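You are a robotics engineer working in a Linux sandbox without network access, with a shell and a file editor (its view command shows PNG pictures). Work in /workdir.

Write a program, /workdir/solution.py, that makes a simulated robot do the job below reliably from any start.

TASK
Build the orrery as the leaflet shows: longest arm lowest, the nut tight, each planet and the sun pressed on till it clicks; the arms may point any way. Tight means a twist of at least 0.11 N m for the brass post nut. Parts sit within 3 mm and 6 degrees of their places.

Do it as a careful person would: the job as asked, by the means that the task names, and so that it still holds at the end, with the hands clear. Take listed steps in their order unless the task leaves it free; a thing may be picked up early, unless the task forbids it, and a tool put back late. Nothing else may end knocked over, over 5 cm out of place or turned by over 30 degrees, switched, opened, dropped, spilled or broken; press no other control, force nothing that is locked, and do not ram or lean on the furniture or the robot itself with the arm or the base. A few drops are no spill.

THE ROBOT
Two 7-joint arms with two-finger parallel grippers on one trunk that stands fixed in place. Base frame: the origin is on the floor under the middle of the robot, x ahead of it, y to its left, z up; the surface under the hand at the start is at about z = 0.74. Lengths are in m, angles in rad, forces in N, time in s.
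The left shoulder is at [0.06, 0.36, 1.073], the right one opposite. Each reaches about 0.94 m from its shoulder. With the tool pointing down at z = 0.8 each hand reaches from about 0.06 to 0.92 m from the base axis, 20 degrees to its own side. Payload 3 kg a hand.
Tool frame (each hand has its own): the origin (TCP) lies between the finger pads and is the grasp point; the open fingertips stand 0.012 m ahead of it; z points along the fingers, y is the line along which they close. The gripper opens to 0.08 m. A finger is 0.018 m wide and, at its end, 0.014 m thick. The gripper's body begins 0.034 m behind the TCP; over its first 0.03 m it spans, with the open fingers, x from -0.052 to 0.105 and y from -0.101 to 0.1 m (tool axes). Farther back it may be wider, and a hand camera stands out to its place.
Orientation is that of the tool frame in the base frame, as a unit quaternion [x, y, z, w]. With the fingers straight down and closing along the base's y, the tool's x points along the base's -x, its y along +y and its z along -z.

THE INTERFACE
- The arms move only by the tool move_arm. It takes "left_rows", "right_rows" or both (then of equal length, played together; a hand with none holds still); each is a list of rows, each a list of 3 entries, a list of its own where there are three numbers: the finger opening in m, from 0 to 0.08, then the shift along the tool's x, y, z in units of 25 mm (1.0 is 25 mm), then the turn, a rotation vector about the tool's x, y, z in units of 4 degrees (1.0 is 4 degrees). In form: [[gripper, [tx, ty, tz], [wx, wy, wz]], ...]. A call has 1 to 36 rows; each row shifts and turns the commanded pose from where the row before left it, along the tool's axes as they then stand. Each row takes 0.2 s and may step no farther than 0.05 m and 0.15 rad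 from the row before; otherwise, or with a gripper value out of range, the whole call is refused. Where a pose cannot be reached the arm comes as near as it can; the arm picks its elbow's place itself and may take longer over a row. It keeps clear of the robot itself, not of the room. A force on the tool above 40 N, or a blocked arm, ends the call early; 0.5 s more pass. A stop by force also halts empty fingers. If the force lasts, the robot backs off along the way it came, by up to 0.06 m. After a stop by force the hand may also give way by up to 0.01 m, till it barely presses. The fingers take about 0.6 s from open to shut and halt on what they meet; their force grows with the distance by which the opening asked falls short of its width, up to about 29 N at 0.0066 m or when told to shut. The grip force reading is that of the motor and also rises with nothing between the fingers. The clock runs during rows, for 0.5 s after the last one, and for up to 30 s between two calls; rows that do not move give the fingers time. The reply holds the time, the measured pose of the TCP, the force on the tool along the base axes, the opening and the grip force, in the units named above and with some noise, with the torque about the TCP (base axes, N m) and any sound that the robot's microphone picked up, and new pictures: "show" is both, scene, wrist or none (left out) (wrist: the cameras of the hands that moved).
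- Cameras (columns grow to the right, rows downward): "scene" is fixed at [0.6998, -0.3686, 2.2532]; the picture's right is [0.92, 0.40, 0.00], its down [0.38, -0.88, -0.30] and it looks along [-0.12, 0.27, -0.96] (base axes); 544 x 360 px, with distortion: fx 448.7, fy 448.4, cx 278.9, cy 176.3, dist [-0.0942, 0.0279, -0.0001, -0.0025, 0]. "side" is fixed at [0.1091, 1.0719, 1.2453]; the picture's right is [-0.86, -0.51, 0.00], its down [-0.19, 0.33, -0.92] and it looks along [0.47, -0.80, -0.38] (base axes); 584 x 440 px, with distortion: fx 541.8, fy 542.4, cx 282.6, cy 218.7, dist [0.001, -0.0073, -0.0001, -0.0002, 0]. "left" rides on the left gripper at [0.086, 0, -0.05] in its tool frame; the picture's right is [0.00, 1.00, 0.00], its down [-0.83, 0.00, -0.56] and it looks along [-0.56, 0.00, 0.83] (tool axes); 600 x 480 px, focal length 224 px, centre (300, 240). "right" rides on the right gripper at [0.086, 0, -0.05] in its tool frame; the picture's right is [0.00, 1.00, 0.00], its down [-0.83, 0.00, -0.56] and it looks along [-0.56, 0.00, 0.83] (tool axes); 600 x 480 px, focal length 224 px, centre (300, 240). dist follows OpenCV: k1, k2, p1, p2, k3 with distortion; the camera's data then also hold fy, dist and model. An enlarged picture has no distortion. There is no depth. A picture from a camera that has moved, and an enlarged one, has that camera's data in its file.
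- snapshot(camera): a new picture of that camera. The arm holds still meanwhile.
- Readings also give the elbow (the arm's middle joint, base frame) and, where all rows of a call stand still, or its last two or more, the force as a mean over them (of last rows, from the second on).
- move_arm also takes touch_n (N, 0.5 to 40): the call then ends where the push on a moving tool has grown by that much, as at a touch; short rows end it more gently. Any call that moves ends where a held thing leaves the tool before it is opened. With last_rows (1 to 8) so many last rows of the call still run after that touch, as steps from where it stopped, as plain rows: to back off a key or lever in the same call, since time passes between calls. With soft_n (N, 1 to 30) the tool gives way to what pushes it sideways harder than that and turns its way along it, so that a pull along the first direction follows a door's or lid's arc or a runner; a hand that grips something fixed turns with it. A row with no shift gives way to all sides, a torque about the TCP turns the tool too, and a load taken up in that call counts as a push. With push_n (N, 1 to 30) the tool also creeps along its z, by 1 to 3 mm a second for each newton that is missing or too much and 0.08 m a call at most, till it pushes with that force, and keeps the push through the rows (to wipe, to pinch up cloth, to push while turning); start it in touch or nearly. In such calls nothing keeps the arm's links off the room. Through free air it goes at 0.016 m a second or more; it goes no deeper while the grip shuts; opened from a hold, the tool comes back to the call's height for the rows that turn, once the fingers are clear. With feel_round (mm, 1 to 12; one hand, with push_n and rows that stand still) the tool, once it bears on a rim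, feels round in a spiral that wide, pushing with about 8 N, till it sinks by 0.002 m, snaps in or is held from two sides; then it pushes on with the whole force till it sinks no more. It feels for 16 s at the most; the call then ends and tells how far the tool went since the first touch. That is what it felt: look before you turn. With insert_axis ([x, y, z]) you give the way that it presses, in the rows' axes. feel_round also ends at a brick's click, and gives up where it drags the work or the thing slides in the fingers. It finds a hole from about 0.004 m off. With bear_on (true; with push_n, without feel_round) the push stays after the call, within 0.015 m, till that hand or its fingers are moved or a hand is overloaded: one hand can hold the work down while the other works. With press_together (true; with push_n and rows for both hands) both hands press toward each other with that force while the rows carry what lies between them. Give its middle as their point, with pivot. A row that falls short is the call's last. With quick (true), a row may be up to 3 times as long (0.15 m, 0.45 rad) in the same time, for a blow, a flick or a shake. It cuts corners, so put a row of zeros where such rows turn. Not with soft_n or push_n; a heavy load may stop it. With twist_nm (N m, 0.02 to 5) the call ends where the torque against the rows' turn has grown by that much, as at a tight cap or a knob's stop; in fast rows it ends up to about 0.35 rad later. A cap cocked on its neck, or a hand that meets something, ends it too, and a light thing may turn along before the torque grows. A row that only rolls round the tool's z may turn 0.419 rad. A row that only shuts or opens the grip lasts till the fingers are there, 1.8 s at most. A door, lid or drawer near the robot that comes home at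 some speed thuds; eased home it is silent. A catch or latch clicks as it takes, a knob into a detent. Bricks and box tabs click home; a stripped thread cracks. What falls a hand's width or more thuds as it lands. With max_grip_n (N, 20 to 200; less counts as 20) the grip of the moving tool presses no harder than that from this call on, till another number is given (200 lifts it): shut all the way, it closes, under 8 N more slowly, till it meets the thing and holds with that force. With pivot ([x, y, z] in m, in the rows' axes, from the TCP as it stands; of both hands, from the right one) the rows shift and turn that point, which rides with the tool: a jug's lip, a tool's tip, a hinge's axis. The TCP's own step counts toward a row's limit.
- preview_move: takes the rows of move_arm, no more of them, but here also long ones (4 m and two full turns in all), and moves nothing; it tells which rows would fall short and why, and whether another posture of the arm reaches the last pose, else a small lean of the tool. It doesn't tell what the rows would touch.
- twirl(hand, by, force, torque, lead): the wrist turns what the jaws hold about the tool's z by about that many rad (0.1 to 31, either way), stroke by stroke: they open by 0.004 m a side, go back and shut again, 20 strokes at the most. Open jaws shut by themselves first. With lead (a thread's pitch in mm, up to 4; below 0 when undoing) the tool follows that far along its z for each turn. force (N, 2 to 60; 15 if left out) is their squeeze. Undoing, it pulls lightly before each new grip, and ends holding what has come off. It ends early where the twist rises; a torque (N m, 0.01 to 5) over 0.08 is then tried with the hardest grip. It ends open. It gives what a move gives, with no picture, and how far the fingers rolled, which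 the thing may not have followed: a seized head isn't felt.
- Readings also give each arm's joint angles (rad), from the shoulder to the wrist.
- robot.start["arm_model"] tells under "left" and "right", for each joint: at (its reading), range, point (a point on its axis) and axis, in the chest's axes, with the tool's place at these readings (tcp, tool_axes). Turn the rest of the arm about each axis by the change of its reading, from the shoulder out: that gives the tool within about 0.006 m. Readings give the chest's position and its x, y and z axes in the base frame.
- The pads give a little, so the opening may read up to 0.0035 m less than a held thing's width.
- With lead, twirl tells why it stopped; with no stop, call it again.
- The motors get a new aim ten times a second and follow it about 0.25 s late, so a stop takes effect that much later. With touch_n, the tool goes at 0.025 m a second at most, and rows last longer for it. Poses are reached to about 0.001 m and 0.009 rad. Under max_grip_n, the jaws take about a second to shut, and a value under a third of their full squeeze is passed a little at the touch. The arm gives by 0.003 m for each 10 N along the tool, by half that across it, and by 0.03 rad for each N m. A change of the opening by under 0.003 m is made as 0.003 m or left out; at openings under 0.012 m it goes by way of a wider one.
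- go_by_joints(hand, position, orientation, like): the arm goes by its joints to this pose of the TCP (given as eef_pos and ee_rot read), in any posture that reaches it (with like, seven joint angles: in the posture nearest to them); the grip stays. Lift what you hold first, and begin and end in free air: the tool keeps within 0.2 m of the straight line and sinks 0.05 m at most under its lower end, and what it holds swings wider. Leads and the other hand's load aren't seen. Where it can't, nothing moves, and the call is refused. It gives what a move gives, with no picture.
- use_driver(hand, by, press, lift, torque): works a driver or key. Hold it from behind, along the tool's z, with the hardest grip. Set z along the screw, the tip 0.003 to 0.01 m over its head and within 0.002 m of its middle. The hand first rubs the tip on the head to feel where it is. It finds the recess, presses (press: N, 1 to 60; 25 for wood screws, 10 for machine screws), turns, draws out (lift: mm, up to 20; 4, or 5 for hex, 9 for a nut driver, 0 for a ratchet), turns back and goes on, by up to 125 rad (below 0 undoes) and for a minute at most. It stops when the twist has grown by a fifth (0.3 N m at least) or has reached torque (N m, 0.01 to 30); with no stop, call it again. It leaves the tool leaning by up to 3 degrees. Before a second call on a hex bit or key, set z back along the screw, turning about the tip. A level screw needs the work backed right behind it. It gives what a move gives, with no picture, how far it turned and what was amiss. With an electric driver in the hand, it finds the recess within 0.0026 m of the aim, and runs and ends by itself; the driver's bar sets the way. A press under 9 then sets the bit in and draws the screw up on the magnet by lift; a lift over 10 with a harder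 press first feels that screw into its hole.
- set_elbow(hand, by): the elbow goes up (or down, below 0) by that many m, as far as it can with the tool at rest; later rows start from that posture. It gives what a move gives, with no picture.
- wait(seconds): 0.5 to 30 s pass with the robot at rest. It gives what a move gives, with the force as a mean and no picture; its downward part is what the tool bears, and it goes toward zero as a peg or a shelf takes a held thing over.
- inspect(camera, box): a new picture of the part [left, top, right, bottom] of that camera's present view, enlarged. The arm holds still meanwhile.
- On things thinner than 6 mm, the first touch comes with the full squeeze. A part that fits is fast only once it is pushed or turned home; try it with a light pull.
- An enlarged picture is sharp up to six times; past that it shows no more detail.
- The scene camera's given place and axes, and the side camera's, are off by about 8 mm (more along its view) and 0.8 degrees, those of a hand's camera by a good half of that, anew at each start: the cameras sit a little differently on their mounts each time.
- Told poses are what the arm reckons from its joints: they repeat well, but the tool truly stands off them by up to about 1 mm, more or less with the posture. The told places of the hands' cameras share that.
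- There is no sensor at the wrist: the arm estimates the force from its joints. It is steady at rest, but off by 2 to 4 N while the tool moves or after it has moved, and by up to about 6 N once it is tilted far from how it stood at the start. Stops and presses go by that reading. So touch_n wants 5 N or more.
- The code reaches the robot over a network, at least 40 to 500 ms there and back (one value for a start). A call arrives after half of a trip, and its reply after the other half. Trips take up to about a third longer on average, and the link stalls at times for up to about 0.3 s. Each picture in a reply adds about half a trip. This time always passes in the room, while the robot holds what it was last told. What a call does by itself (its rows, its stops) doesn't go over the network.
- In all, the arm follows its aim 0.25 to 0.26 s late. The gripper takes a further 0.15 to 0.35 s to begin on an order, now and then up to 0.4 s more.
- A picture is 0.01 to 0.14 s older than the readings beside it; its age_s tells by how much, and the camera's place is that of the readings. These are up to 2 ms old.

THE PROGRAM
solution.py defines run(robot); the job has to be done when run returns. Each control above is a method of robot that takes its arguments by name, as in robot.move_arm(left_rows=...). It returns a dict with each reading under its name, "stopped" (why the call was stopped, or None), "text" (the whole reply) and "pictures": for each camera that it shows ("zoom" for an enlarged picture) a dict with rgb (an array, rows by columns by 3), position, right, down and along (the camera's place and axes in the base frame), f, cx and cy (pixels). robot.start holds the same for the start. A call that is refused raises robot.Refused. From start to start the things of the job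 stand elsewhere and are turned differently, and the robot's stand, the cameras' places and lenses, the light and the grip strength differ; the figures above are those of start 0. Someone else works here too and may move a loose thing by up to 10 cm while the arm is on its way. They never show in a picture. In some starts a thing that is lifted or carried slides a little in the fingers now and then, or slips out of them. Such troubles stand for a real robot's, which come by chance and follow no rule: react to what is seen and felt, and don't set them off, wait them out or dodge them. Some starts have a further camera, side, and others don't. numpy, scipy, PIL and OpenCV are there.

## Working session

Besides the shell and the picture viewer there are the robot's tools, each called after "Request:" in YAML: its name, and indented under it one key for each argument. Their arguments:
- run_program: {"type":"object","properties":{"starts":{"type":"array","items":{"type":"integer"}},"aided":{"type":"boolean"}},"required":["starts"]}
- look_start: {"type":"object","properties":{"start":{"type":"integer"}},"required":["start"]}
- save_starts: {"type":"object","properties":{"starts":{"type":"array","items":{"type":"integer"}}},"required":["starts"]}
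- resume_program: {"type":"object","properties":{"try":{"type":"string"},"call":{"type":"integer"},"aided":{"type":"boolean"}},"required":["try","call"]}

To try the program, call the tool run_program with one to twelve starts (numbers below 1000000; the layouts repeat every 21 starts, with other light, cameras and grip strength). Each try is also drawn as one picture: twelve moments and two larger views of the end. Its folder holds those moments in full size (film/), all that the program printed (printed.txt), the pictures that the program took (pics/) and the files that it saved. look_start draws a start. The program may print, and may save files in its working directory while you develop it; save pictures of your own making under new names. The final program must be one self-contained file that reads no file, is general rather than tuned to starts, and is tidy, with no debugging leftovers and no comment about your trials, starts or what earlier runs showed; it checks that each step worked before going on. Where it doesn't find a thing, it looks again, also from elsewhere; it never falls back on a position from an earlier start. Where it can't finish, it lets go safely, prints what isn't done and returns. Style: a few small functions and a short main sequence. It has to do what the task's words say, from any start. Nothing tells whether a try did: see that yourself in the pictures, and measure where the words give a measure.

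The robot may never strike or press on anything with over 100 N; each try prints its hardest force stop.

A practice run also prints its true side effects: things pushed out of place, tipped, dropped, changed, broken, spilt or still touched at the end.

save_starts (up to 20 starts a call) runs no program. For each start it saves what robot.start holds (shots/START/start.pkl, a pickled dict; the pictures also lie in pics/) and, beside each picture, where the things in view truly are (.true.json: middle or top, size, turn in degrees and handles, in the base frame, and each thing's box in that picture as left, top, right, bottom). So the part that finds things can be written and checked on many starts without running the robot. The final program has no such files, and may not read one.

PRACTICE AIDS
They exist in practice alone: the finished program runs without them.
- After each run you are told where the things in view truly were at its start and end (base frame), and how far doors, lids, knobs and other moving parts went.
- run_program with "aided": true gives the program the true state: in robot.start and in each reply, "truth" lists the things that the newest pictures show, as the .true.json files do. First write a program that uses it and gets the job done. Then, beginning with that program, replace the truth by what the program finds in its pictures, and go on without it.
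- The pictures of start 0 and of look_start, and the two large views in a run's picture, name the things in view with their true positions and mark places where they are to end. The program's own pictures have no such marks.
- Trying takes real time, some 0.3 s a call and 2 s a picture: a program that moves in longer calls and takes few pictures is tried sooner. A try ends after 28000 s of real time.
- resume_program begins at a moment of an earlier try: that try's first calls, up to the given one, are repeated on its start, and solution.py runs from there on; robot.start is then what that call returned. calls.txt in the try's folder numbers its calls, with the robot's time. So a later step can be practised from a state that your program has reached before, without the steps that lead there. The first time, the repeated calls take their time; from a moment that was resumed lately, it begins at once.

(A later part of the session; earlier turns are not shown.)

```bash
cd /workdir; cat src/30_hand.py src/40_calib.py
```

```text
# ---------------------------------------------------------------- the hands

class Linkage:
    """The joints of one arm; postures come in stacks, one to a row."""

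    def __init__(self, start, side):
        model = start["arm_model"][side]
        chest, frame = np.array(start["chest position"]), np.array(start["chest axes"])
        self.zero, self.limits = np.array(model["at"]), np.array(model["range"]).T
        self.points = chest + np.array(model["point"] + [model["tcp"]]) @ frame
        self.axes = unit(np.array(model["axis"]) @ frame)
        self.tool = (np.array(model["tool_axes"]) @ frame).T
        self.sense = -np.sign(self.axes[0, 2])

    def forward(self, q):
        """The joints' points and axes, and the tool's pose."""
        R, points, pivots = np.eye(3)[None], [np.tile(self.points[0], (len(q), 1))], []
        for k, step in enumerate(turn((q - self.zero).T[..., None] * self.axes[:, None])):
            R = R @ step
            pivots.append(R @ self.axes[k])
            points.append(points[-1] + R @ (self.points[k + 1] - self.points[k]))
        return np.stack(points[:7], 1), np.stack(pivots, 1), pose(points[7], R @ self.tool)

    def solve(self, poses):
        """Postures with the elbow upright for these poses, and how far they stay off the joints' ends."""
        bearing = np.radians(heading(place(poses) - 0.2 * axis(poses) - self.points[0]))
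        twist = np.arctan2(-poses[:, 1, 0] - poses[:, 0, 1], poses[:, 1, 1] - poses[:, 0, 0])
        q = np.tile([0, 0, 0, 2.0, 0, 1.1, 0], (len(poses), 1))
        q[:, 0], q[:, 6] = -self.sense * bearing, self.sense * (twist - bearing)
        for _ in range(20):
            points, pivots, now = self.forward(q)
            miss = np.hstack([place(poses) - place(now), 0.2 * rotvec(axes(poses @ inv(now)))])
            slope = np.concatenate([np.cross(pivots, place(now)[:, None] - points), 0.2 * pivots], 2)
            slope[:, 2] = 0
            step = np.linalg.solve(slope @ slope.transpose(0, 2, 1) + 1e-4 * np.eye(7), slope @ miss[..., None])[..., 0]
            q = q + step / np.maximum(1, abs(step).max(1, keepdims=True) / 0.4)
        middle = self.limits.mean(0)
        q = (q - middle + np.pi) % (2 * np.pi) - np.pi + middle
        room = np.column_stack([q - self.limits[0], self.limits[1] - q, q[:, 3] - 0.6, 2.0 - abs(q[:, 4])]).min(1)
        return q, np.where(norm(miss, axis=1) < 0.001, room, -1)

    def beads(self, q):
        """Balls round the links from the upper arm to the wrist, and the tool's pose."""
        points, pivots, T = self.forward(q)
        shoulder, bend, elbow, wrist = points.transpose(1, 0, 2)[1:5]
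        back, side = self.sense * pivots[:, 4], -self.sense * pivots[:, 5]
        balls = [((shoulder + bend) / 2, 0.08), (bend, 0.09), (elbow, 0.11), (wrist + 0.38 * back, 0.09),
                 (wrist + 0.29 * back, 0.07), (wrist + 0.21 * back + 0.02 * side, 0.07),
                 (wrist + 0.11 * back + 0.07 * side, 0.055), (wrist + 0.07 * side, 0.07), (wrist, 0.068)]
        balls += [(place(T) - depth * axis(T), 0.06) for depth in (0.19, 0.25)]
        return np.stack([np.column_stack([centre, np.full(len(q), r)]) for centre, r in balls], 1), T


class Hand:
    """One arm with its gripper and its camera."""

    def __init__(self, robot, side, world):
        self.robot, self.side, self.world = robot, side, world
        self.sign = 1 if side == "left" else -1
        self.linkage = Linkage(robot.start, side)
        self.home = pose([0.34, 0.38 * self.sign, 1.12], tool(0))
        self.mount, self.cast = np.zeros(6), np.zeros(2)
        self.other = self.held = self.grasp = None
        self.read(robot.start)
        self.aim, self.opening = self.pose, min(self.width, 0.08)
        self.parked = self.body(self.linkage.solve(self.home[None])[0][0])

    def read(self, reply):
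        self.pose = pose(reply[self.side + "_eef_pos"], Rotation.from_quat(reply[self.side + "_ee_rot"]).as_matrix())
        self.width = reply[self.side + "_gripper_width"]
        self.joints = np.array(reply[self.side + "_joint angles"])
        self.force = np.array(reply[self.side + "_contact_force"])
        if self.held:
            self.held.pose = self.pose @ self.grasp

    def call(self, control, **arguments):
        """Works one of the robot's controls for this hand; tells why it stopped early, if it did."""
        try:
            reply = getattr(self.robot, control)(**arguments)
        except self.robot.Refused as refusal:
            self.aim = self.pose
            raise NoWay(f"the {self.side} arm: {refusal}") from None
        self.world.told += reply["text"]
        for hand in (self, self.other):
            hand.read(reply)
        if reply["stopped"] or norm(place(self.aim) - place(self.pose)) > 0.02:
            self.aim = self.pose
        for hand in (self, self.other):
            if hand.held and (hand.width < 0.002 or hand is self and "left the tool" in (reply["stopped"] or "")):
                part, hand.held, hand.opening = hand.held, None, 0.03
                raise Dropped(f"the {part.name} has left the fingers")
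        return reply["stopped"]

    def body(self, q=None, opening=None):
        """The arm and its gripper as things to keep clear of."""
        beads, T = self.linkage.beads((self.joints if q is None else q)[None])
        base = [ball(self.linkage.points[0] - depth * UP, 0.1) for depth in (0, 0.12, 0.24)]
        return [Thing("arm", "robot", [ball(b[:3], b[3]) for b in beads[0]] + base, np.eye(4)),
                gripper(round(1000 * (self.width if opening is None else opening))).at(T[0])]

    def obstacles(self):
        return [thing for thing in self.world.things() if thing is not self.held] + self.other.body()

    def check(self, poses, opening, things, load=None):
        """Postures for these poses, and by how much each is clear of the things; -1 where it is out of reach."""
        beads = gripper(round(1000 * opening)).beads
        gaps = clearance(beads_at(poses, beads if load is None else np.vstack([beads, load])), things)
        q, free = np.zeros((len(poses), 7)), np.flatnonzero(gaps > 0)
        if len(free):
            q[free], room = self.linkage.solve(poses[free])
            links = clearance(self.linkage.beads(q[free])[0], things)
            gaps[free] = np.where(room > 0.06, np.minimum.reduce([gaps[free], links, room / 20]), -1)
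        return q, gaps

    def check_way(self, goals, way, opening, things, least):
        """Like check, but for the whole straight way from each goal back to goal + way; only those over least count."""
        q, gaps = self.check(goals, opening, things)
        for part in np.linspace(1, 0, int(norm(way, axis=-1).max() / 0.018) + 2)[:-1]:
            left = np.flatnonzero(gaps > least)
            if len(left):
                gaps[left] = np.minimum(gaps[left], self.check(shifted(goals, part * way)[left], opening, things)[1])
        return q, gaps

    def load(self):
        return beads_at(self.grasp, self.held.beads) if self.held else None

    def gaps(self, postures, things):
        """How far the arm with its load stays from each thing in these postures; and the tool's poses."""
        links, poses = self.linkage.beads(postures)
        beads = gripper(round(1000 * self.width)).beads
        beads = beads_at(poses, np.vstack([beads, self.load()]) if self.held else beads)
        return np.minimum(clearances(beads, things), clearances(links, things)), poses

    def stops(self, goal):
        """Poses to go by, the present one and the goal first, with their postures and costs."""
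        steps = [rise * UP for rise in (0.04, 0.09, 0.15, 0.23, 0.32)]
        steps += [0.07 * toward(a) + rise * UP for a in range(0, 360, 60) for rise in (0.01, 0.16)]
        half = pose((place(self.pose) + place(goal)) / 2 * [0.85, 1, 0] + 1.08 * UP, tool(-20 * self.sign))
        stops = np.array([self.pose, goal, half, self.home] + [shifted(end, step) for end in (self.pose, goal) for step in steps])
        q, room = self.linkage.solve(stops)
        q[0], room[0] = self.joints, 1
        return stops, q, np.where(room > 0.03, [0, 0, 0.5, 0.5] + [0.2 + 8 * norm(step[:2]) for step in steps] * 2, np.inf)

    def route(self, goal, barred):
        """The shortest way to the goal that keeps clear, by more the farther from both ends; as poses with postures."""
        things, (stops, q, costs) = self.obstacles(), self.stops(goal)
        at_ends = np.minimum(self.gaps(q[:2], things)[0], 0.004)

        def clear(postures):
            gaps, poses = self.gaps(postures, things)
            gone = norm(carried(poses, CAMERA_AT * [[0], [1]]) - carried(stops[:2], CAMERA_AT * [[0], [1]])[:, None], axis=-1).max(-1)
            return (gaps > np.minimum((at_ends[..., None] + 0.15 * gone).min(1), 0.018) - 0.001).all(0)

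        apart, passed = abs(q[:, None] - q).max(2), set()
        costs = np.where(clear(q), costs, np.inf) + 0.3 * apart + 3 * norm(place(stops)[:, None] - place(stops), axis=2) + 0.01
        for start, end in barred:
            costs[np.ix_(abs(q - start).max(1) < 0.4, abs(q - end).max(1) < 0.4)] = np.inf
        for _ in range(250):
            before, way = dijkstra(costs, indices=0, return_predecessors=True)[1], [1]
            if before[1] < 0:
                break
            while way[0]:
                way.insert(0, before[way[0]])
            for a, b in zip(way, way[1:]):
                if (a, b) not in passed and not clear(np.linspace(q[a], q[b], int(apart[a, b] / 0.04) + 3)).all():
                    costs[a, b] = np.inf
                    break
                passed.add((a, b))
            else:
                return zip(stops[way[1:]], q[way[1:]])
        raise NoWay(f"the {self.side} hand finds no clear way to {np.round(place(goal), 3)}")

    def swing_to(self, goal, q):
        """Goes by the joints, in two legs where the tool would stray far from the straight line."""
        poses = self.linkage.forward(np.linspace(self.joints, q, 21))[2]
        way = place(poses)
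        if way[:, 2].min() < way[[0, -1], 2].min() - 0.03 or norm(way - np.linspace(way[0], way[-1], 21), axis=1).max() > 0.15:
            self.swing_to(poses[10], (self.joints + q) / 2)
            return self.swing_to(goal, q)
        try:
            self.aim = goal
            stopped = self.call("go_by_joints", hand=self.side, position=place(goal).tolist(), like=q.tolist(),
                                orientation=Rotation.from_matrix(axes(goal)).as_quat().tolist())
        except NoWay:
            if abs(q - self.joints).max() > 0.45:
                raise
            stopped = self.move(goal, 0.06)
        if stopped:
            raise Failed(f"the {self.side} arm was stopped: {stopped}")

    def travel(self, goal):
        """Goes through free air to the goal; by another way where the robot refuses a leg."""
        barred = []
        for _ in range(4):
            way = self.route(goal, barred)
            try:
                for stop, q in way:
                    self.swing_to(stop, q)
                return
            except NoWay:
                barred.append((self.joints, q))
        raise NoWay(f"the {self.side} arm does not go to {np.round(place(goal), 3)}")

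    def travel_to_one(self, poses, margin):
        """Goes to the first of these poses that is clear by the margin and that it can get to."""
        for goal in poses[self.check(poses, self.width, self.obstacles(), self.load())[1] > margin][:5]:
            with suppress(NoWay):
                return self.travel(goal)
        raise NoWay(f"the {self.side} hand finds no room near {np.round(place(poses[0]), 3)}")

    def park(self):
        """Gets out of the other hand's way: to its home, or with a part in the fingers to low over its tray."""
        spot = place(self.world.props[self.sign < 0].pose) + [0.03, 0.05 * self.sign, 0] if self.held else place(self.home)
        if not self.held and norm(place(self.pose) - spot) > 0.02:
            self.travel(self.home)
        if self.held and norm((place(self.pose) - spot)[:2]) > 0.02:
            heights, turned = grid(np.arange(0.07, 0.36, 0.04), [0, 45, -45, 90, -90, 180])
            self.travel_to_one(pose(spot + heights[:, None] * UP, spin(turned) @ axes(self.pose)), 0.018)

    def play(self, poses, **options):
        """Goes through the poses, in the steps that the robot resolves; tells why it stopped early, if it did."""
        rows = []
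        for T in poses:
            step = inv(self.aim) @ T
            shift, twist = np.round(place(step), 4), 2 * np.round(rotvec(axes(step)) / 2, 4)
            rows.append([self.opening, (shift / 0.025).tolist(), (twist / np.radians(4)).tolist()])
            self.aim = self.aim @ pose(shift, turn(twist))
        return self.call("move_arm", **{self.side + "_rows": rows}, **options)

    def move(self, goal, speed=0.1, **options):
        """A short straight move."""
        way, twist = place(goal) - place(self.aim), rotvec(axes(goal @ inv(self.aim)))
        n = min(36, int(max(norm(way) / (0.2 * speed), norm(twist) / 0.06)) + 1)
        parts = np.arange(1, n + 1)[:, None] / n
        return self.play(pose(place(self.aim) + parts * way, turn(parts * twist) @ axes(self.aim)), **options)

    def grip(self, opening):
        self.opening = float(np.clip(opening, 0, 0.08))
        self.play([self.aim] * 2)

    def let_go(self):
        """Opens a little and draws the fingers back."""
        self.held = None
        self.grip(max(self.width + RELEASE + 0.002, ROD_OPENING))
        self.move(shifted(self.aim, -RETREAT * axis(self.aim)), 0.06)

    def look(self, point, span):
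        """A picture, enlarged so that it shows about that span round the point."""
        v = carried(inv(self.pose @ pose(CAMERA_AT, CAMERA_AXES) @ pose(self.mount[:3])), point)
        half = np.array([300, 240]) * np.clip(223.5 * span * norm(v) / v[2] ** 2 / 480, 1 / 6, 1)
        middle = np.clip([300, 240] + 223.5 * v[:2] / v[2], half, [600, 480] - half)
        box = [int(round(b)) for b in (*(middle - half), *(middle + half))]
        return View(self.robot.inspect(camera=self.side, box=box)["pictures"]["zoom"], self, point)

    def viewpoints(self, point, elevation, distance, things, yaw=None, unlike=None):
        """Poses with a clear view of the point, the best first: about as wished, or well apart from the eye unlike."""
        yaws, elevations, distances, raised = grid(YAWS, np.arange(90, 0, -10), distance * np.array([1, 1.25, 1.6]), [0, 14, 28])
        R = tool(yaws, 55.8 - elevations + raised)
        eyes = point - distances[:, None] * (spin(yaws) @ spin(elevations, [0, 1, 0]))[..., 0]
        poses = pose(eyes - R @ CAMERA_AT, R)
        costs = abs(elevations - elevation) / 15 + 5 * (distances / distance - 1) + abs(raised - 14) / 40
        costs += norm(rotvec(axes(poses @ inv(self.pose))), axis=1) / 2 + norm(place(poses) - place(self.pose), axis=1)
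        costs += self.world.jitter(len(costs))
        if yaw is not None:
            costs += angle(toward(yaws), toward(yaw)) / 15
        if unlike is not None:
            costs += np.maximum(abs(angle(eyes - point, unlike - point) - 90) - 25, 0) / 8
        for batch in np.array_split(np.argsort(costs)[:1200], 12):
            batch = batch[self.check(poses[batch], self.width, things, self.load())[1] > 0.018]
            yield from poses[batch[in_sight(eyes[batch], point, [t for t in things if t.kind != "unseen"], 0.028)][:3]]

    def face(self, point, elevation, distance, besides=(), **wishes):
        """Brings the camera to a clear view of the point."""
        for T in self.viewpoints(point, elevation, distance, [*self.obstacles(), *besides], **wishes):
            with suppress(NoWay):
                return self.travel(T)
        raise NoWay(f"the {self.side} camera finds no clear view of {np.round(point, 3)}")


# ---------------------------------------------------------------- the cameras' mounts

def dial_rings(view, centre):
    return [(view, circle(centre, UP, radius), 1) for radius in DIAL_RINGS]


def find_dial(view, guess, reach):
    """The dial's middle as one picture shows it within reach of the guess, and how well its gold rings match."""
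    glow, best = view.tone[..., :2].sum(-1), guess
    glow = np.minimum(soften(glow, 0.0011 * view.scale) - soften(glow, 0.003 * view.scale), 0.7)
    for across in (np.arange(-reach, reach, 0.002), np.arange(-0.008, 0.0081, 0.001)):
        rings = np.concatenate([curve for _, curve, _ in dial_rings(view, best)])[::2]
        layers = [np.column_stack(grid(across, across, [up])) for up in np.arange(-0.012, 0.0121, 0.004)]
        scores = [sample(glow, view.pixel(rings + shifts[:, None])).mean(1) for shifts in layers]
        best = best + np.concatenate(layers)[np.argmax(scores)]
    centre, match = fit_edges(lambda x: dial_rings(view, x), best, 0.003, (4, 3, 2), 2)
    return centre, match * view.inside(view.pixel(rings)).mean()


def pad_edges(view, width):
    """The edges of the finger pads that the hand's own camera sees."""
    x, back, tip, edges = 0.0086, -0.0054, 0.0099, []
    for side in (1, -1):
        near, far, rim = side * (width / 2 + np.array([0.002, 0.0075, 0.0092]))
        edges += [([x, rim, back + 0.001], [x, rim, tip - 0.001]), ([x, near, tip], [x, far, tip]),
                  ([-x, near, back], [-x, far, back])]
    return [(view, carried(view.tool, np.linspace(*ends, 16)), 1) for ends in edges]


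def calibrate(hand, stand):
    """Finds how the hand's camera sits on its mount, from the dial and from its own fingers."""
    dial, seen, fingers = carried(stand.pose, DIAL_HEIGHT * UP), [], []
    hand.other.park()
    for yaw, elevation in ((60, 70), (0, 60), (-60, 45), (-110, 70), (-165, 80), (-30, 80), (-90, 55), (30, 55)):
        if len(seen) < 5:
            hand.face(dial, elevation, 0.29, yaw=yaw * hand.sign)
            view = hand.look(dial, 0.24)
            centre, match = find_dial(view, dial, 0.04)
            if match > 0.6:
                seen.append((view, centre))
    if len(seen) < 4:
        raise Failed("the stand's dial is not in view")
    for opening in (0.02, 0.07):
        hand.grip(opening)
        fingers.append((hand.look(place(hand.pose), opening + 0.05), hand.width))

    def rings(x):
        return [ring for view, _ in seen for ring in dial_rings(view.remount(x[:6]), x[6:])]

    def rings_and_pads(x):
        return rings(x) + [edge for view, width in fingers for edge in pad_edges(view.remount(x[:6]), width)]

    equations = np.vstack([np.hstack([-axes(view.told), np.eye(3)[:, :2]]) for view, _ in seen])
    x = np.linalg.lstsq(equations, np.concatenate([centre - dial[2] * UP for _, centre in seen]), rcond=None)[0]
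    spread = np.array([0.005] * 3 + [0.01] * 3 + [0.003] * 2 + [0.0003])
    x, _ = fit_edges(rings, [*x[:3], 0, 0, 0, *x[3:], dial[2]], spread, (6, 4, 3), 2 * len(seen))
    x, match = fit_edges(rings_and_pads, x, spread, (16, 10, 6, 3, 2), 2 * len(seen))
    if match < 0.7:
        raise Failed(f"the {hand.side} camera could not be calibrated")
    hand.mount, stand.pose = x[:6], pose([*x[6:8], TABLE_Z])
```

```bash
cd /workdir; cat src/45_finding.py
```

```text
# ---------------------------------------------------------------- finding things in pictures

class Evidence:
    """What some pictures show of a thing's colours, where no known thing covers them."""

    def __init__(self, thing, views, known=()):
        self.views, self.masks = views, [view.uncovered([*view.blinds, *known]) for view in views]
        self.probes = [(*solid.probes(), solid.colour) for solid in thing.solids if solid.colour]
        self.maps = [[[soften(like, blur * view.scale) for _, blur in spots]
                      for view, mask in zip(views, self.masks) for like in [mask * view.likeness(colours)]]
                     for spots, _, colours in self.probes]

    def score(self, poses, count=None):
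        """How well the colours of the thing's solids, or of its first ones, show at each pose.

        As glare can wash a colour out, a picture that shows it counts more than one that does not."""
        scores = []
        for (spots, _, _), maps in zip(self.probes[:count], self.maps):
            inner, outer = (carried(poses, points) for points, _ in spots)
            shown, seen = 0, 0.25
            for view, mask, (here, around) in zip(self.views, self.masks, maps):
                pixels = view.pixel(inner)
                stands_out = sample(here, pixels) - sample(around, view.pixel(outer))
                weight = sample(mask, pixels) * (1 + 3 * np.maximum(stands_out, 0))
                shown, seen = shown + weight * stands_out, seen + weight
            scores.append(np.sqrt(np.maximum((shown / seen).mean(1) + 0.02, 0)))
        return np.average(scores, 0, [weight for _, weight, _ in self.probes[:count]])

    def climb(self, poses, about, shift, twist):
        """Shakes each pose about a point of the thing, ever less, and keeps the best; gives them best first."""
        random = np.random.default_rng(0)
        for size in (1, 1, 0.6, 0.6, 0.35, 0.35, 0.2, 0.1):
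            x = random.normal(size=(len(poses), 150, 6)) * np.repeat([shift, np.radians(twist)], 3) * size
            x[:, 0], x[:, 1:75, :3] = 0, 0
            trials = nudged(poses[:, None], x * random.integers(0, 2, x.shape), about)
            scores = self.score(trials.reshape(-1, 4, 4)).reshape(len(poses), -1)
            poses = trials[np.arange(len(poses)), scores.argmax(1)]
        return poses[np.argsort(-scores.max(1))]


@dataclass
class Patch:
    """The piece of a thing within the span round a point of it; the spread, in mm and degrees, tells how sure its pose is."""
    thing: Thing
    about: np.ndarray
    span: float = 1.0
    spread: tuple = (3, 3, 3, 5, 5, 5)

    def outline(self, view, others):
        """Its edges in the thing's frame, with weights for what shows of them."""
        T, curves = self.thing.pose, []
        for curve in (c for solid in self.thing.solids for c in solid.edges(carried(inv(T), view.eye))):
            pixels = view.pixel(carried(T, curve))
            weight = np.minimum(norm(np.gradient(pixels, axis=0), axis=1) / 3, 1) * view.inside(pixels)
            curves.append((curve, weight * (norm(curve - self.about, axis=1) < self.span)))
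        points, weights = (np.concatenate(column) for column in zip(*curves))
        some = np.flatnonzero(weights)
        if len(some):
            weights[some] *= in_sight(view.eye, carried(T, points[some]), [self.thing, *view.blinds, *others])
        parts = np.split(weights, np.cumsum([len(curve) for curve, _ in curves])[:-1])
        return [(curve, weight) for (curve, _), weight in zip(curves, parts) if weight.any()]


def locate(patch, views, others):
    """The patch's pose after the shift that brings most of its outline onto edges, be they faint or strong."""
    T, steps = patch.thing.pose, np.linspace(-2, 2, 21)
    units = np.column_stack(grid(steps, steps, steps))
    shifts, middle = units * patch.spread[:3] / 1000 @ axes(T).T, carried(T, patch.about)
    scores = -0.01 * (units ** 2).sum(1)
    for view in views:
        moves, curves = view.pixel(middle + shifts) - view.pixel(middle), patch.outline(view, others)
        reach, table = int(abs(moves).max()) + 2, 0
        moved = np.column_stack(grid(*[np.arange(-reach, reach + 1)] * 2))[:, ::-1]
        for curve, weight in curves:
            _, across, offsets, strength = edge_profiles(view, carried(T, curve), 1.5 * reach)
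            index = np.round(2 * (moved @ across.T - offsets[0])).astype(int)
            table += np.tanh(strength)[np.arange(len(curve)), index] @ weight / (20 + sum(w.sum() for _, w in curves))
        if curves:
            table = table.reshape(2 * reach + 1, -1).astype(np.float32)
            scores += sample(np.maximum(table, cv2.dilate(table, np.ones((5, 5))) - 0.03), moves + reach)
    return shifted(T, shifts[scores.argmax()])


def register(patch, views, others):
    """Finds the patch in the first of two pictures, and shifts the second camera till it shows it in the same place."""
    patch.thing.pose = locate(patch, views, others)
    first, second = (locate(patch, [view], others) for view in views)
    miss, ray = place(second) - place(first), unit(carried(first, patch.about) - views[1].eye)
    patch.thing.pose, views[1].eye = first, views[1].eye - miss + (miss @ ray) * ray
    (patch.thing.pose,), match = refine([patch], views, others, 0.0005, play=0.001)
    return match


def refine(patches, views, others=(), slack=0.002, play=None):
    """The poses at which the patches' edges, looked for within the slack, fit the pictures; and the share that matches.

    Each later camera may shift a little to agree with the first; given more play for that, it stays shifted."""
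    curves = [(k, view, *edge) for k, patch in enumerate(patches) for view in views for edge in patch.outline(view, others)]
    if not curves:
        return [patch.thing.pose for patch in patches], 0.0
    _, *later = dict.fromkeys(view for _, view, _, _ in curves)

    def poses(x):
        return [nudged(patch.thing.pose, x[6 * k:6 * k + 6], patch.about) for k, patch in enumerate(patches)]

    def shifts(x):
        return dict(zip(later, x[6 * len(patches):].reshape(-1, 3)))

    def model(x):
        T, shift = poses(x), shifts(x)
        return [(view, carried(T[k], curve) - shift.get(view, 0), weight) for k, view, curve, weight in curves]

    units = [np.repeat([0.001, 0 if patch.thing.kind == "sun" else np.radians(1)], 3) for patch in patches]
    spread = np.append(np.multiply(units, [patch.spread for patch in patches]), [play or 0.0004] * 3 * len(later))
    reaches = np.round(np.geomspace(np.clip(slack * max(view.scale for view in views), 4, 24), 2, 4))
    x, match = fit_edges(model, 0 * spread, spread, reaches)
    for view, shift in shifts(x).items():
        view.eye = view.eye + shift * bool(play)
    return poses(x), match


def rests(thing):
    """The ways in which the thing can lie, each with the height of its origin."""
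    if thing.kind == "arm":
        leans = spin([0, 88, -88], [1, 0, 0])
    elif thing.kind == "planet":
        r = thing.solids[0].half[0]
        leans = spin([0, 51, 122] if thing.name == "saturn" else [4 + np.degrees(np.arccos(r / (r + PEG_LENGTH)))], [0, 1, 0])
    else:
        leans = spin([0, 90] if thing.kind == "nut" else [0], [0, 1, 0])
    return [(R, (thing.beads[:, 3] - thing.beads[:, :3] @ R[2]).max()) for R in leans]


def peaks(points, values, count, apart):
    """Where the values are highest, no two nearer than apart."""
    values, found = values.copy(), []
    while len(found) < count and values.max() > -1:
        found.append(values.argmax())
        values[norm((points - points[found[-1]]).reshape(len(points), -1), axis=1) < apart] = -1
    return found


def polish(patch, views, evidence, others, slack=0.002):
    """The patch's pose fitted to the edges, and its mark, up to about 1."""
    for reach in (slack, slack / 2):
        (patch.thing.pose,), match = refine([patch], views, others, reach)
    return patch.thing.pose, 0.5 * match + 0.7 * evidence.score(patch.thing.pose[None])[0]


def best_fit(thing, views, evidence, seeds, about, others):
    """Works groups of seed poses up by colours, then by edges; gives the winner and its mark."""
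    ends = np.array([thing.solids[0].centre, thing.solids[-1].centre])
    seeds = [group[peaks(carried(group, ends) * [[1], [0.3]], evidence.score(group), 12 // len(seeds), 0.012)] for group in seeds]
    twist = 0 if thing.kind == "sun" else 9
    poses = [*evidence.climb(np.concatenate(seeds), about, 0.003, twist)[:5], *[T for group in seeds for T in group[:2]]]
    return max((polish(Patch(thing.at(T), about), views, evidence, others) for T in poses), key=lambda fit: fit[1])


def search(world, thing, views, low, high):
    """The likeliest pose of a thing that lies between two corners, and its mark."""
    known = world.covers(thing) + world.props[2:3]
    evidence, anchor = Evidence(thing, views, known), thing.solids[0].centre
    ground, seeds = np.column_stack(grid(*[np.arange(a, b, 0.004) for a, b in zip(low[:2], high[:2])], [0])), []
    ground[:, 2] = world.floor(ground)
    for R, height in rests(thing):
        spots = ground + (height + R[2] @ anchor) * UP
        values = np.where(thing.allows(spots), evidence.score(pose(spots - R @ anchor, R), 1), -1)
        turns = spin(np.arange(0, 360, 2 if thing.kind == "arm" else 15)) @ R
        seeds.append(pose(spots[peaks(spots, values, 40, 0.014)][:, None] - turns @ anchor, turns).reshape(-1, 4, 4))
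    seeds += [] if thing.pose is None else [thing.pose[None]]
    return best_fit(thing, views, evidence, seeds, anchor, known)


def find_peg(planet, views, others):
    """The planet's pose, turned about its middle till its peg lies on the brass that the pictures show beside it."""
    ball = Thing(planet.name, "ball", planet.solids[:1], planet.pose)
    centre, radius = place(locate(Patch(ball, np.zeros(3), spread=(2, 2, 2)), views, others)), ball.solids[0].half[0]
    k = np.arange(20000)
    ways = toward(137.508 * k) * np.sqrt(1 - (k[:, None] / 1e4 - 1) ** 2) + (k[:, None] / 1e4 - 1) * UP
    points = centre - ways[:, None] * (radius + np.append(np.linspace(0.001, PEG_LENGTH - 0.001, 8), PEG_LENGTH + 0.0015))[:, None]
    scores = -np.interp(angle(ways, axis(planet.pose)), [0, 5, 20, 180], [0, 0.1, 1.2, 2])
    alike = [thing for thing in others if thing.kind in ("arm", "nut")]
    for view in views:
        brass = (soften(view.likeness(BRASS), 0.0009 * view.scale) - 0.35) * view.uncovered([*view.blinds, *alike])
        beside = norm(np.cross(unit(points - view.eye), centre - view.eye), axis=-1) > planet.bounds.half[0] + 0.0005
        scores += (sample(brass, view.pixel(points)) * beside) @ np.append(np.ones(8), -2)
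    print("peg", round(scores.max(), 1), round(angle(ways[scores.argmax()], axis(planet.pose)), 1), np.round(1000 * (centre - place(planet.pose)), 1))
    turned = planet.at(pose(centre, swing(axis(planet.pose), ways[scores.argmax()]) @ axes(planet.pose)))
    tip = -(radius + PEG_LENGTH) * UP
    miss = carried(locate(Patch(turned, tip, PEG_LENGTH, (0.7, 0.7, 0.7)), views, others), tip) - centre
    return pose(centre, swing(axis(planet.pose), -unit(miss)) @ axes(planet.pose))


def find_hole(sun, view):
    """The sun's pose if the picture shows its hole, the one sharp rim on its smooth face; else None."""
    (T,), _ = refine([Patch(sun, np.zeros(3))], [view], slack=0.005)
    across = np.column_stack(grid(*[np.arange(-64, 65)] * 2, [0]))
    poses = pose(place(T), swing(-UP, unit(view.eye - place(T))) @ turn(np.radians(across[norm(across, axis=1) < 64])))
    light = view.tone.sum(-1)
    sharp = np.tanh(norm(np.gradient(soften(light, 0.0003 * view.scale)), axis=0) * view.scale / 8000)
    rim, around = (sample(sharp, view.pixel(carried(poses, circle(-SUN_FLAT * UP, UP, r)))).mean(1) for r in (0.0031, 0.006))
    print("hole", round((rim - around).max(), 2))
    return poses[(rim - 0.3 * around).argmax()] if (rim - around).max() > 0.3 else None


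def search_prop(thing, views, low, high):
    """The pose of a wide thing that stands about square to the table's edge between two corners, if it shows."""
    evidence = Evidence(thing, views)
    x, y, turned = grid(*[np.arange(a, b, 0.01) for a, b in zip(low, high)], np.arange(-12, 13, 3))
    poses = pose(np.column_stack([x, y, TABLE_Z + 0 * x]), spin(turned))
    for _ in range(2):
        scores = evidence.score(poses)
        x, y, turned = grid(*[np.arange(-0.006, 0.0061, 0.001)] * 2, np.arange(-2, 2.1, 0.5))
        best, poses = poses[scores.argmax()], poses[scores.argmax()] @ pose(np.column_stack([x, y, 0 * x]), spin(turned))
    return best if scores.max() > 0.27 else None
```

```bash
cd /workdir; cat src/50_world.py
```

```text
# ---------------------------------------------------------------- what is where

@dataclass
class Joint:
    """What a part goes onto, its seat in that thing's frame, its own leading point and how deep that goes."""
    base: Thing
    seat: np.ndarray
    tip: np.ndarray
    depth: float


class World:
    """The hands, and what is known of the room and the parts; until it is seen, the hands keep well off."""

    def __init__(self, robot):
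        self.robot, self.parts, self.props = robot, make_parts(), make_props()
        self.hands = self.left, self.right = Hand(robot, "left", self), Hand(robot, "right", self)
        self.left.other, self.right.other = self.right, self.left
        self.stand, self.corner, self.skew = self.parts["stand"], None, np.zeros(3)
        self.room = make_room(0.28, min(-0.5, place(self.right.pose)[1] - 0.105))
        self.unseen = [Thing("unseen", "unseen", [block([0.2, -1, 0], [2, 2, 0.90])], np.eye(4))]
        self.random, self.setbacks, self.told = np.random.default_rng(0), 0, ""

    def things(self):
        return [t for t in [self.room, *self.unseen, *self.props, *self.parts.values()] if t.pose is not None]

    def covers(self, *shown):
        """The other parts, which may hide these in a picture; of the stand, only its post."""
        post = Thing("post", "stand", self.stand.solids[1:], self.stand.pose)
        parts = [part for part in self.parts.values() if part.pose is not None and part not in shown]
        return [post if part is self.stand else part for part in parts]

    def floor(self, points):
        """The height of the table, a tray or the dial under these points."""
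        heights, low = np.full(points.shape[:-1], TABLE_Z), points * [1, 1, 0] + (TABLE_Z + 0.004) * UP
        for thing in (t for t in self.things() if t.kind in ("tray", "stand")):
            heights[thing.solids[0].gap(carried(inv(thing.pose), low)) < 0] = TABLE_Z + 2 * thing.solids[0].half[2]
        return heights

    def note(self, trouble):
        print(f"Trying again: {trouble}.")
        self.setbacks += 1

    def jitter(self, count):
        """Chance costs that make a step's repeat differ from the attempt that failed."""
        return 0.6 * min(self.setbacks, 4) * self.random.random(count)

    def nearest_hands(self, point):
        return sorted(self.hands, key=lambda hand: norm(point - hand.linkage.points[0]))

    def joint(self, part):
        name = part.name.split()[0]
        if part.kind == "arm":
            height = COLLAR_HEIGHT + HUB_HEIGHT * list(PLANETS).index(name)
            return Joint(self.stand, pose(height * UP, spin(PLANETS[name][-1])), np.zeros(3), POST_HEIGHT - height)
        if part.kind == "planet":
            arm, tip = self.parts[name + " arm"], -(part.solids[0].half[0] + PEG_LENGTH) * UP
            return Joint(arm, pose(socket_top(arm) - tip - PIN_LENGTH * UP), tip, PIN_LENGTH)
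        if part.kind == "nut":
            return Joint(self.stand, pose(SHOULDER_HEIGHT * UP), np.zeros(3), POST_HEIGHT - SHOULDER_HEIGHT)
        if part.kind == "sun":
            return Joint(self.parts["nut"], pose((NUT_HEIGHT + SUN_FLAT) * UP), -SUN_FLAT * UP, NUT_PIN_HEIGHT - NUT_HEIGHT)
        return Joint(self.parts["saturn"], pose(0.001 * UP), np.zeros(3), 0.01)

    def seat(self, part):
        """The pose that a part has in the finished orrery, but for a turn about its own axis."""
        joint = self.joint(part)
        return joint.base.pose @ joint.seat

    def mouth(self, part):
        """The point at which a part first meets what it goes onto."""
        joint = self.joint(part)
        return carried(self.seat(part), joint.tip + joint.depth * UP)

    def ghosts(self, before=None):
        """The arms that are still to go on, up to a given part, in their places give or take a few degrees."""
        arms = [self.parts[name] for name in ORDER[:min(8, ORDER.index(before.name) if before else 8)]]
        return [arm.at(self.seat(arm) @ pose(np.zeros(3), spin(a))) for arm in arms if not arm.fitted for a in (-4, 4)]


def socket_top(arm):
    return arm.solids[-1].centre + SOCKET_HEIGHT / 2 * UP


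def find_border(views, first, second, inward):
    """Of the lines on the table between these points, the one with the greatest rise in lightness inward."""
    lines, score = np.linspace(first, second, 60, axis=1), 0
    for view in views:
        inner, outer = view.pixel(lines + inward), view.pixel(lines - inward)
        rise = (sample(view.tone, inner) - sample(view.tone, outer)).sum(-1)
        score += np.median(rise * view.inside(inner) * view.inside(outer), axis=1)
    return lines[cv2.blur(score[:, None], (1, 5)).argmax(), 0]


def measure_room(world, views):
    """Finds the table's front edge and the wall beside it."""
    steps = np.arange(0, 0.4, 0.002)[:, None]
    starts = [0.2, -0.4, TABLE_Z] + steps * [1, 0, 0]
    front = find_border(views, starts, starts + [0, 0.8, 0], np.array([0.005, 0, 0]))[0]
    starts = [front + 0.03, -0.8, TABLE_Z] + steps * [0, 1, 0]
    wall = find_border(views[1:], starts, starts + [0.45, 0, 0], np.array([0, -0.008, 0]))[1] + 0.012
    world.corner, world.room = np.array([front, wall, TABLE_Z]), make_room(front, wall)


def find_cast(world, view):
    """Takes the camera's colour cast from the bare table."""
    pixels = view.pixel(world.corner + np.column_stack(grid(np.arange(0.02, 0.35, 0.01), np.arange(0.05, 1.2, 0.01), [0])))
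    shades = sample(view.shades, pixels[view.inside(pixels)])[:, :2]
    view.hand.cast = np.median(shades[norm(shades - [-0.06, 0.03], axis=1) < 0.15], 0)


def look_at(world, point, span, elevation=90, distance=0.41, **wishes):
    """A picture of the point, by the nearer hand if it is free and can take it, else by the other."""
    for hand in world.nearest_hands(point):
        if not hand.held:
            with suppress(NoWay):
                if norm(place(hand.other.pose)[:2] - point[:2]) < 0.3:
                    hand.other.park()
                hand.face(point, elevation, distance, **wishes)
                return hand.look(point, span)
    raise NoWay(f"no camera gets a view of {np.round(point, 3)}")


def survey(world, span=0.44):
    """Pictures from above that cover the table's working part."""
    views, across = [], np.arange(1.16, 0.1, -0.45 * span)
    for k, y in enumerate(across):
        for x in np.arange(0.28 * span, 0.56, 0.66 * span)[::(-1) ** k]:
            with suppress(NoWay):
                views.append(look_at(world, world.corner + [x, y, 0], span))
    return views


def find_props(world, views):
    """Finds the trays, the leaflet and the cloth, each in its part of the table."""
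    ranges = [([0.1, 0.8], [0.35, 1.2]), ([0.1, 0.15], [0.35, 0.55]), ([0.25, 0.45], [0.55, 0.9]), ([0.05, 1.2], [0.4, 1.55])]
    for thing, (low, high) in zip(world.props, ranges):
        thing.pose = search_prop(thing, views, world.corner[:2] + low, world.corner[:2] + high)
    if any(thing.pose is None for thing in world.props[:3]):
        raise Failed("the trays and the leaflet are not all in view")


def find_stand(world, views):
    """Finds the stand near the point that one of the pictures was taken of; tells whether it is there."""
    found = [(*find_dial(view, view.point * [1, 1, 0] + (TABLE_Z + DIAL_HEIGHT) * UP, 0.16), view) for view in views]
    dial, match, view = max(found, key=lambda each: each[1])
    print("dial", round(match, 2), np.round(dial, 4))
    if match > 0.5:
        world.stand.pose = pose(view.on_level(view.pixel(dial), TABLE_Z + DIAL_HEIGHT) - DIAL_HEIGHT * UP)
    return match > 0.5


def find_parts(world, views, parts):
    """Looks for these parts all over the table, the large ones first."""
    for part in sorted(parts, key=lambda p: -norm(p.bounds.half) if p.kind != "nut" else -0.026):
        T, mark = search(world, part, views, world.corner + [-0.03, 0.01, 0], world.corner + [0.68, 1.35, 0])
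        part.pose = T if mark > LIKELY else None


def take_stock(world):
    """Measures the room, sets the cameras right and finds all that lies on the table."""
    for hand in world.hands:
        hand.travel(hand.home)
    first = [hand.look(place(hand.pose), 1.0) for hand in world.hands]
    measure_room(world, first)
    world.unseen.append(Thing("unseen", "unseen", [block([world.corner[0] + 0.43, -1, 0], [2, 2, 1.02])], np.eye(4)))
    for view in first:
        find_cast(world, view)
    views = survey(world)
    find_props(world, views)
    if not find_stand(world, views):
        raise Failed("the stand is not in view")
    for hand in world.hands:
        calibrate(hand, world.stand)
    for view in first + views:
        view.remount(view.hand.mount)
    measure_room(world, first)
    find_props(world, views)
    world.unseen = []
    find_parts(world, views, [part for part in world.parts.values() if part is not world.stand])


def two_looks(world, point, span, *elevations):
    """Close pictures of a point from two sides, or from one where there is no second."""
    views = [look_at(world, point, span, elevations[0], 0.17 + 0.4 * span)]
    with suppress(NoWay):
        views.append(look_at(world, point, span, elevations[1], 0.17 + 0.4 * span, unlike=views[0].eye))
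    return views


def look_closely(world, part):
    """Measures a loose part; tells whether it is about where it was thought to be."""
    views = two_looks(world, carried(part.pose, part.bounds.centre), 2 * norm(part.bounds.half) + 0.06, 45, 60)
    anchor = carried(part.pose, part.solids[0].centre)
    T, mark = search(world, part, views, anchor - 0.022, anchor + 0.022)
    print("close", part.name, round(mark, 2))
    if mark > SURE:
        part.pose = pose(place(T), axes(part.pose)) if part.kind == "sun" else T
    return mark > SURE


def find(world, part):
    """Finds a loose part: where it was last, round about there, then all over the table, ever more finely."""
    last = None if part.pose is None else place(part.pose)
    if last is not None and look_closely(world, part):
        return
    for span in (None, 0.44, 0.26)[last is None:]:
        part.pose, part.shunned = None, []
        if span:
            views = survey(world, span)
        else:
            spot = np.append(last[:2], TABLE_Z)
            views = [look_at(world, spot, 0.5)]
            views.append(look_at(world, spot, 0.5, 60, unlike=views[0].eye))
        for _ in range(3):
            find_parts(world, views, [part])
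            if part.pose is None:
                break
            if look_closely(world, part):
                return
            part.shunned.append(carried(part.pose, part.solids[0].centre))
    part.pose, part.shunned = None, []
    raise Missing(f"the {part.name} is nowhere to be seen")


def measure_arm(world, arm, views, most):
    """Measures how an arm on the post points and droops; it may have swivelled by at most so many degrees."""
    planet, turns, fits = world.parts[arm.name.split()[0]], np.arange(-most, most, 0.5), []
    on_top = [replace(planet.solids[0], centre=place(world.joint(planet).seat))] if planet.clicked or planet.fitted else []
    whole, seeds = Thing(arm.name, "arm", arm.solids + on_top), pose(place(world.seat(arm)), spin(turns) @ axes(arm.pose))
    evidence, others = Evidence(whole, views), world.covers(arm, planet)
    scores = evidence.score(seeds)
    for k in {scores.argmax(), (scores - abs(turns) / 80).argmax()}:
        T, mark = polish(Patch(whole.at(seeds[k]), np.zeros(3), spread=(0.3, 0.3, 0.3, 0.7, 1, 2)), views, evidence, others, 0.005)
        fits.append((mark - 0.1 * min(abs(turns[k]) / 20, 1), T))
    mark, arm.pose = max(fits, key=lambda fit: fit[0])
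    print("arm", arm.name, round(mark, 2), round(heading(arm.pose[:3, 0]), 1), np.round(np.degrees(arm.pose[2, :2]), 1))


def review(world):
    """Measures from above where the stand is now and how the arms on it point; till then the hands keep well over it."""
    world.unseen = [Thing("unseen", "unseen", [drum(-1, 0.17, 0.33)], world.stand.pose)]
    try:
        for elevation in (90, 70, 60):
            view = look_at(world, carried(world.stand.pose, 0.1 * UP), 0.54, elevation, 0.3)
            if find_stand(world, [view]):
                break
        else:
            raise Missing("the stand is nowhere to be seen")
    finally:
        world.unseen = []
    for part in (world.parts[name] for name in ORDER if world.parts[name].fitted):
        if part.kind == "arm":
            measure_arm(world, part, [view], 180)
        else:
            part.pose = world.seat(part)
```

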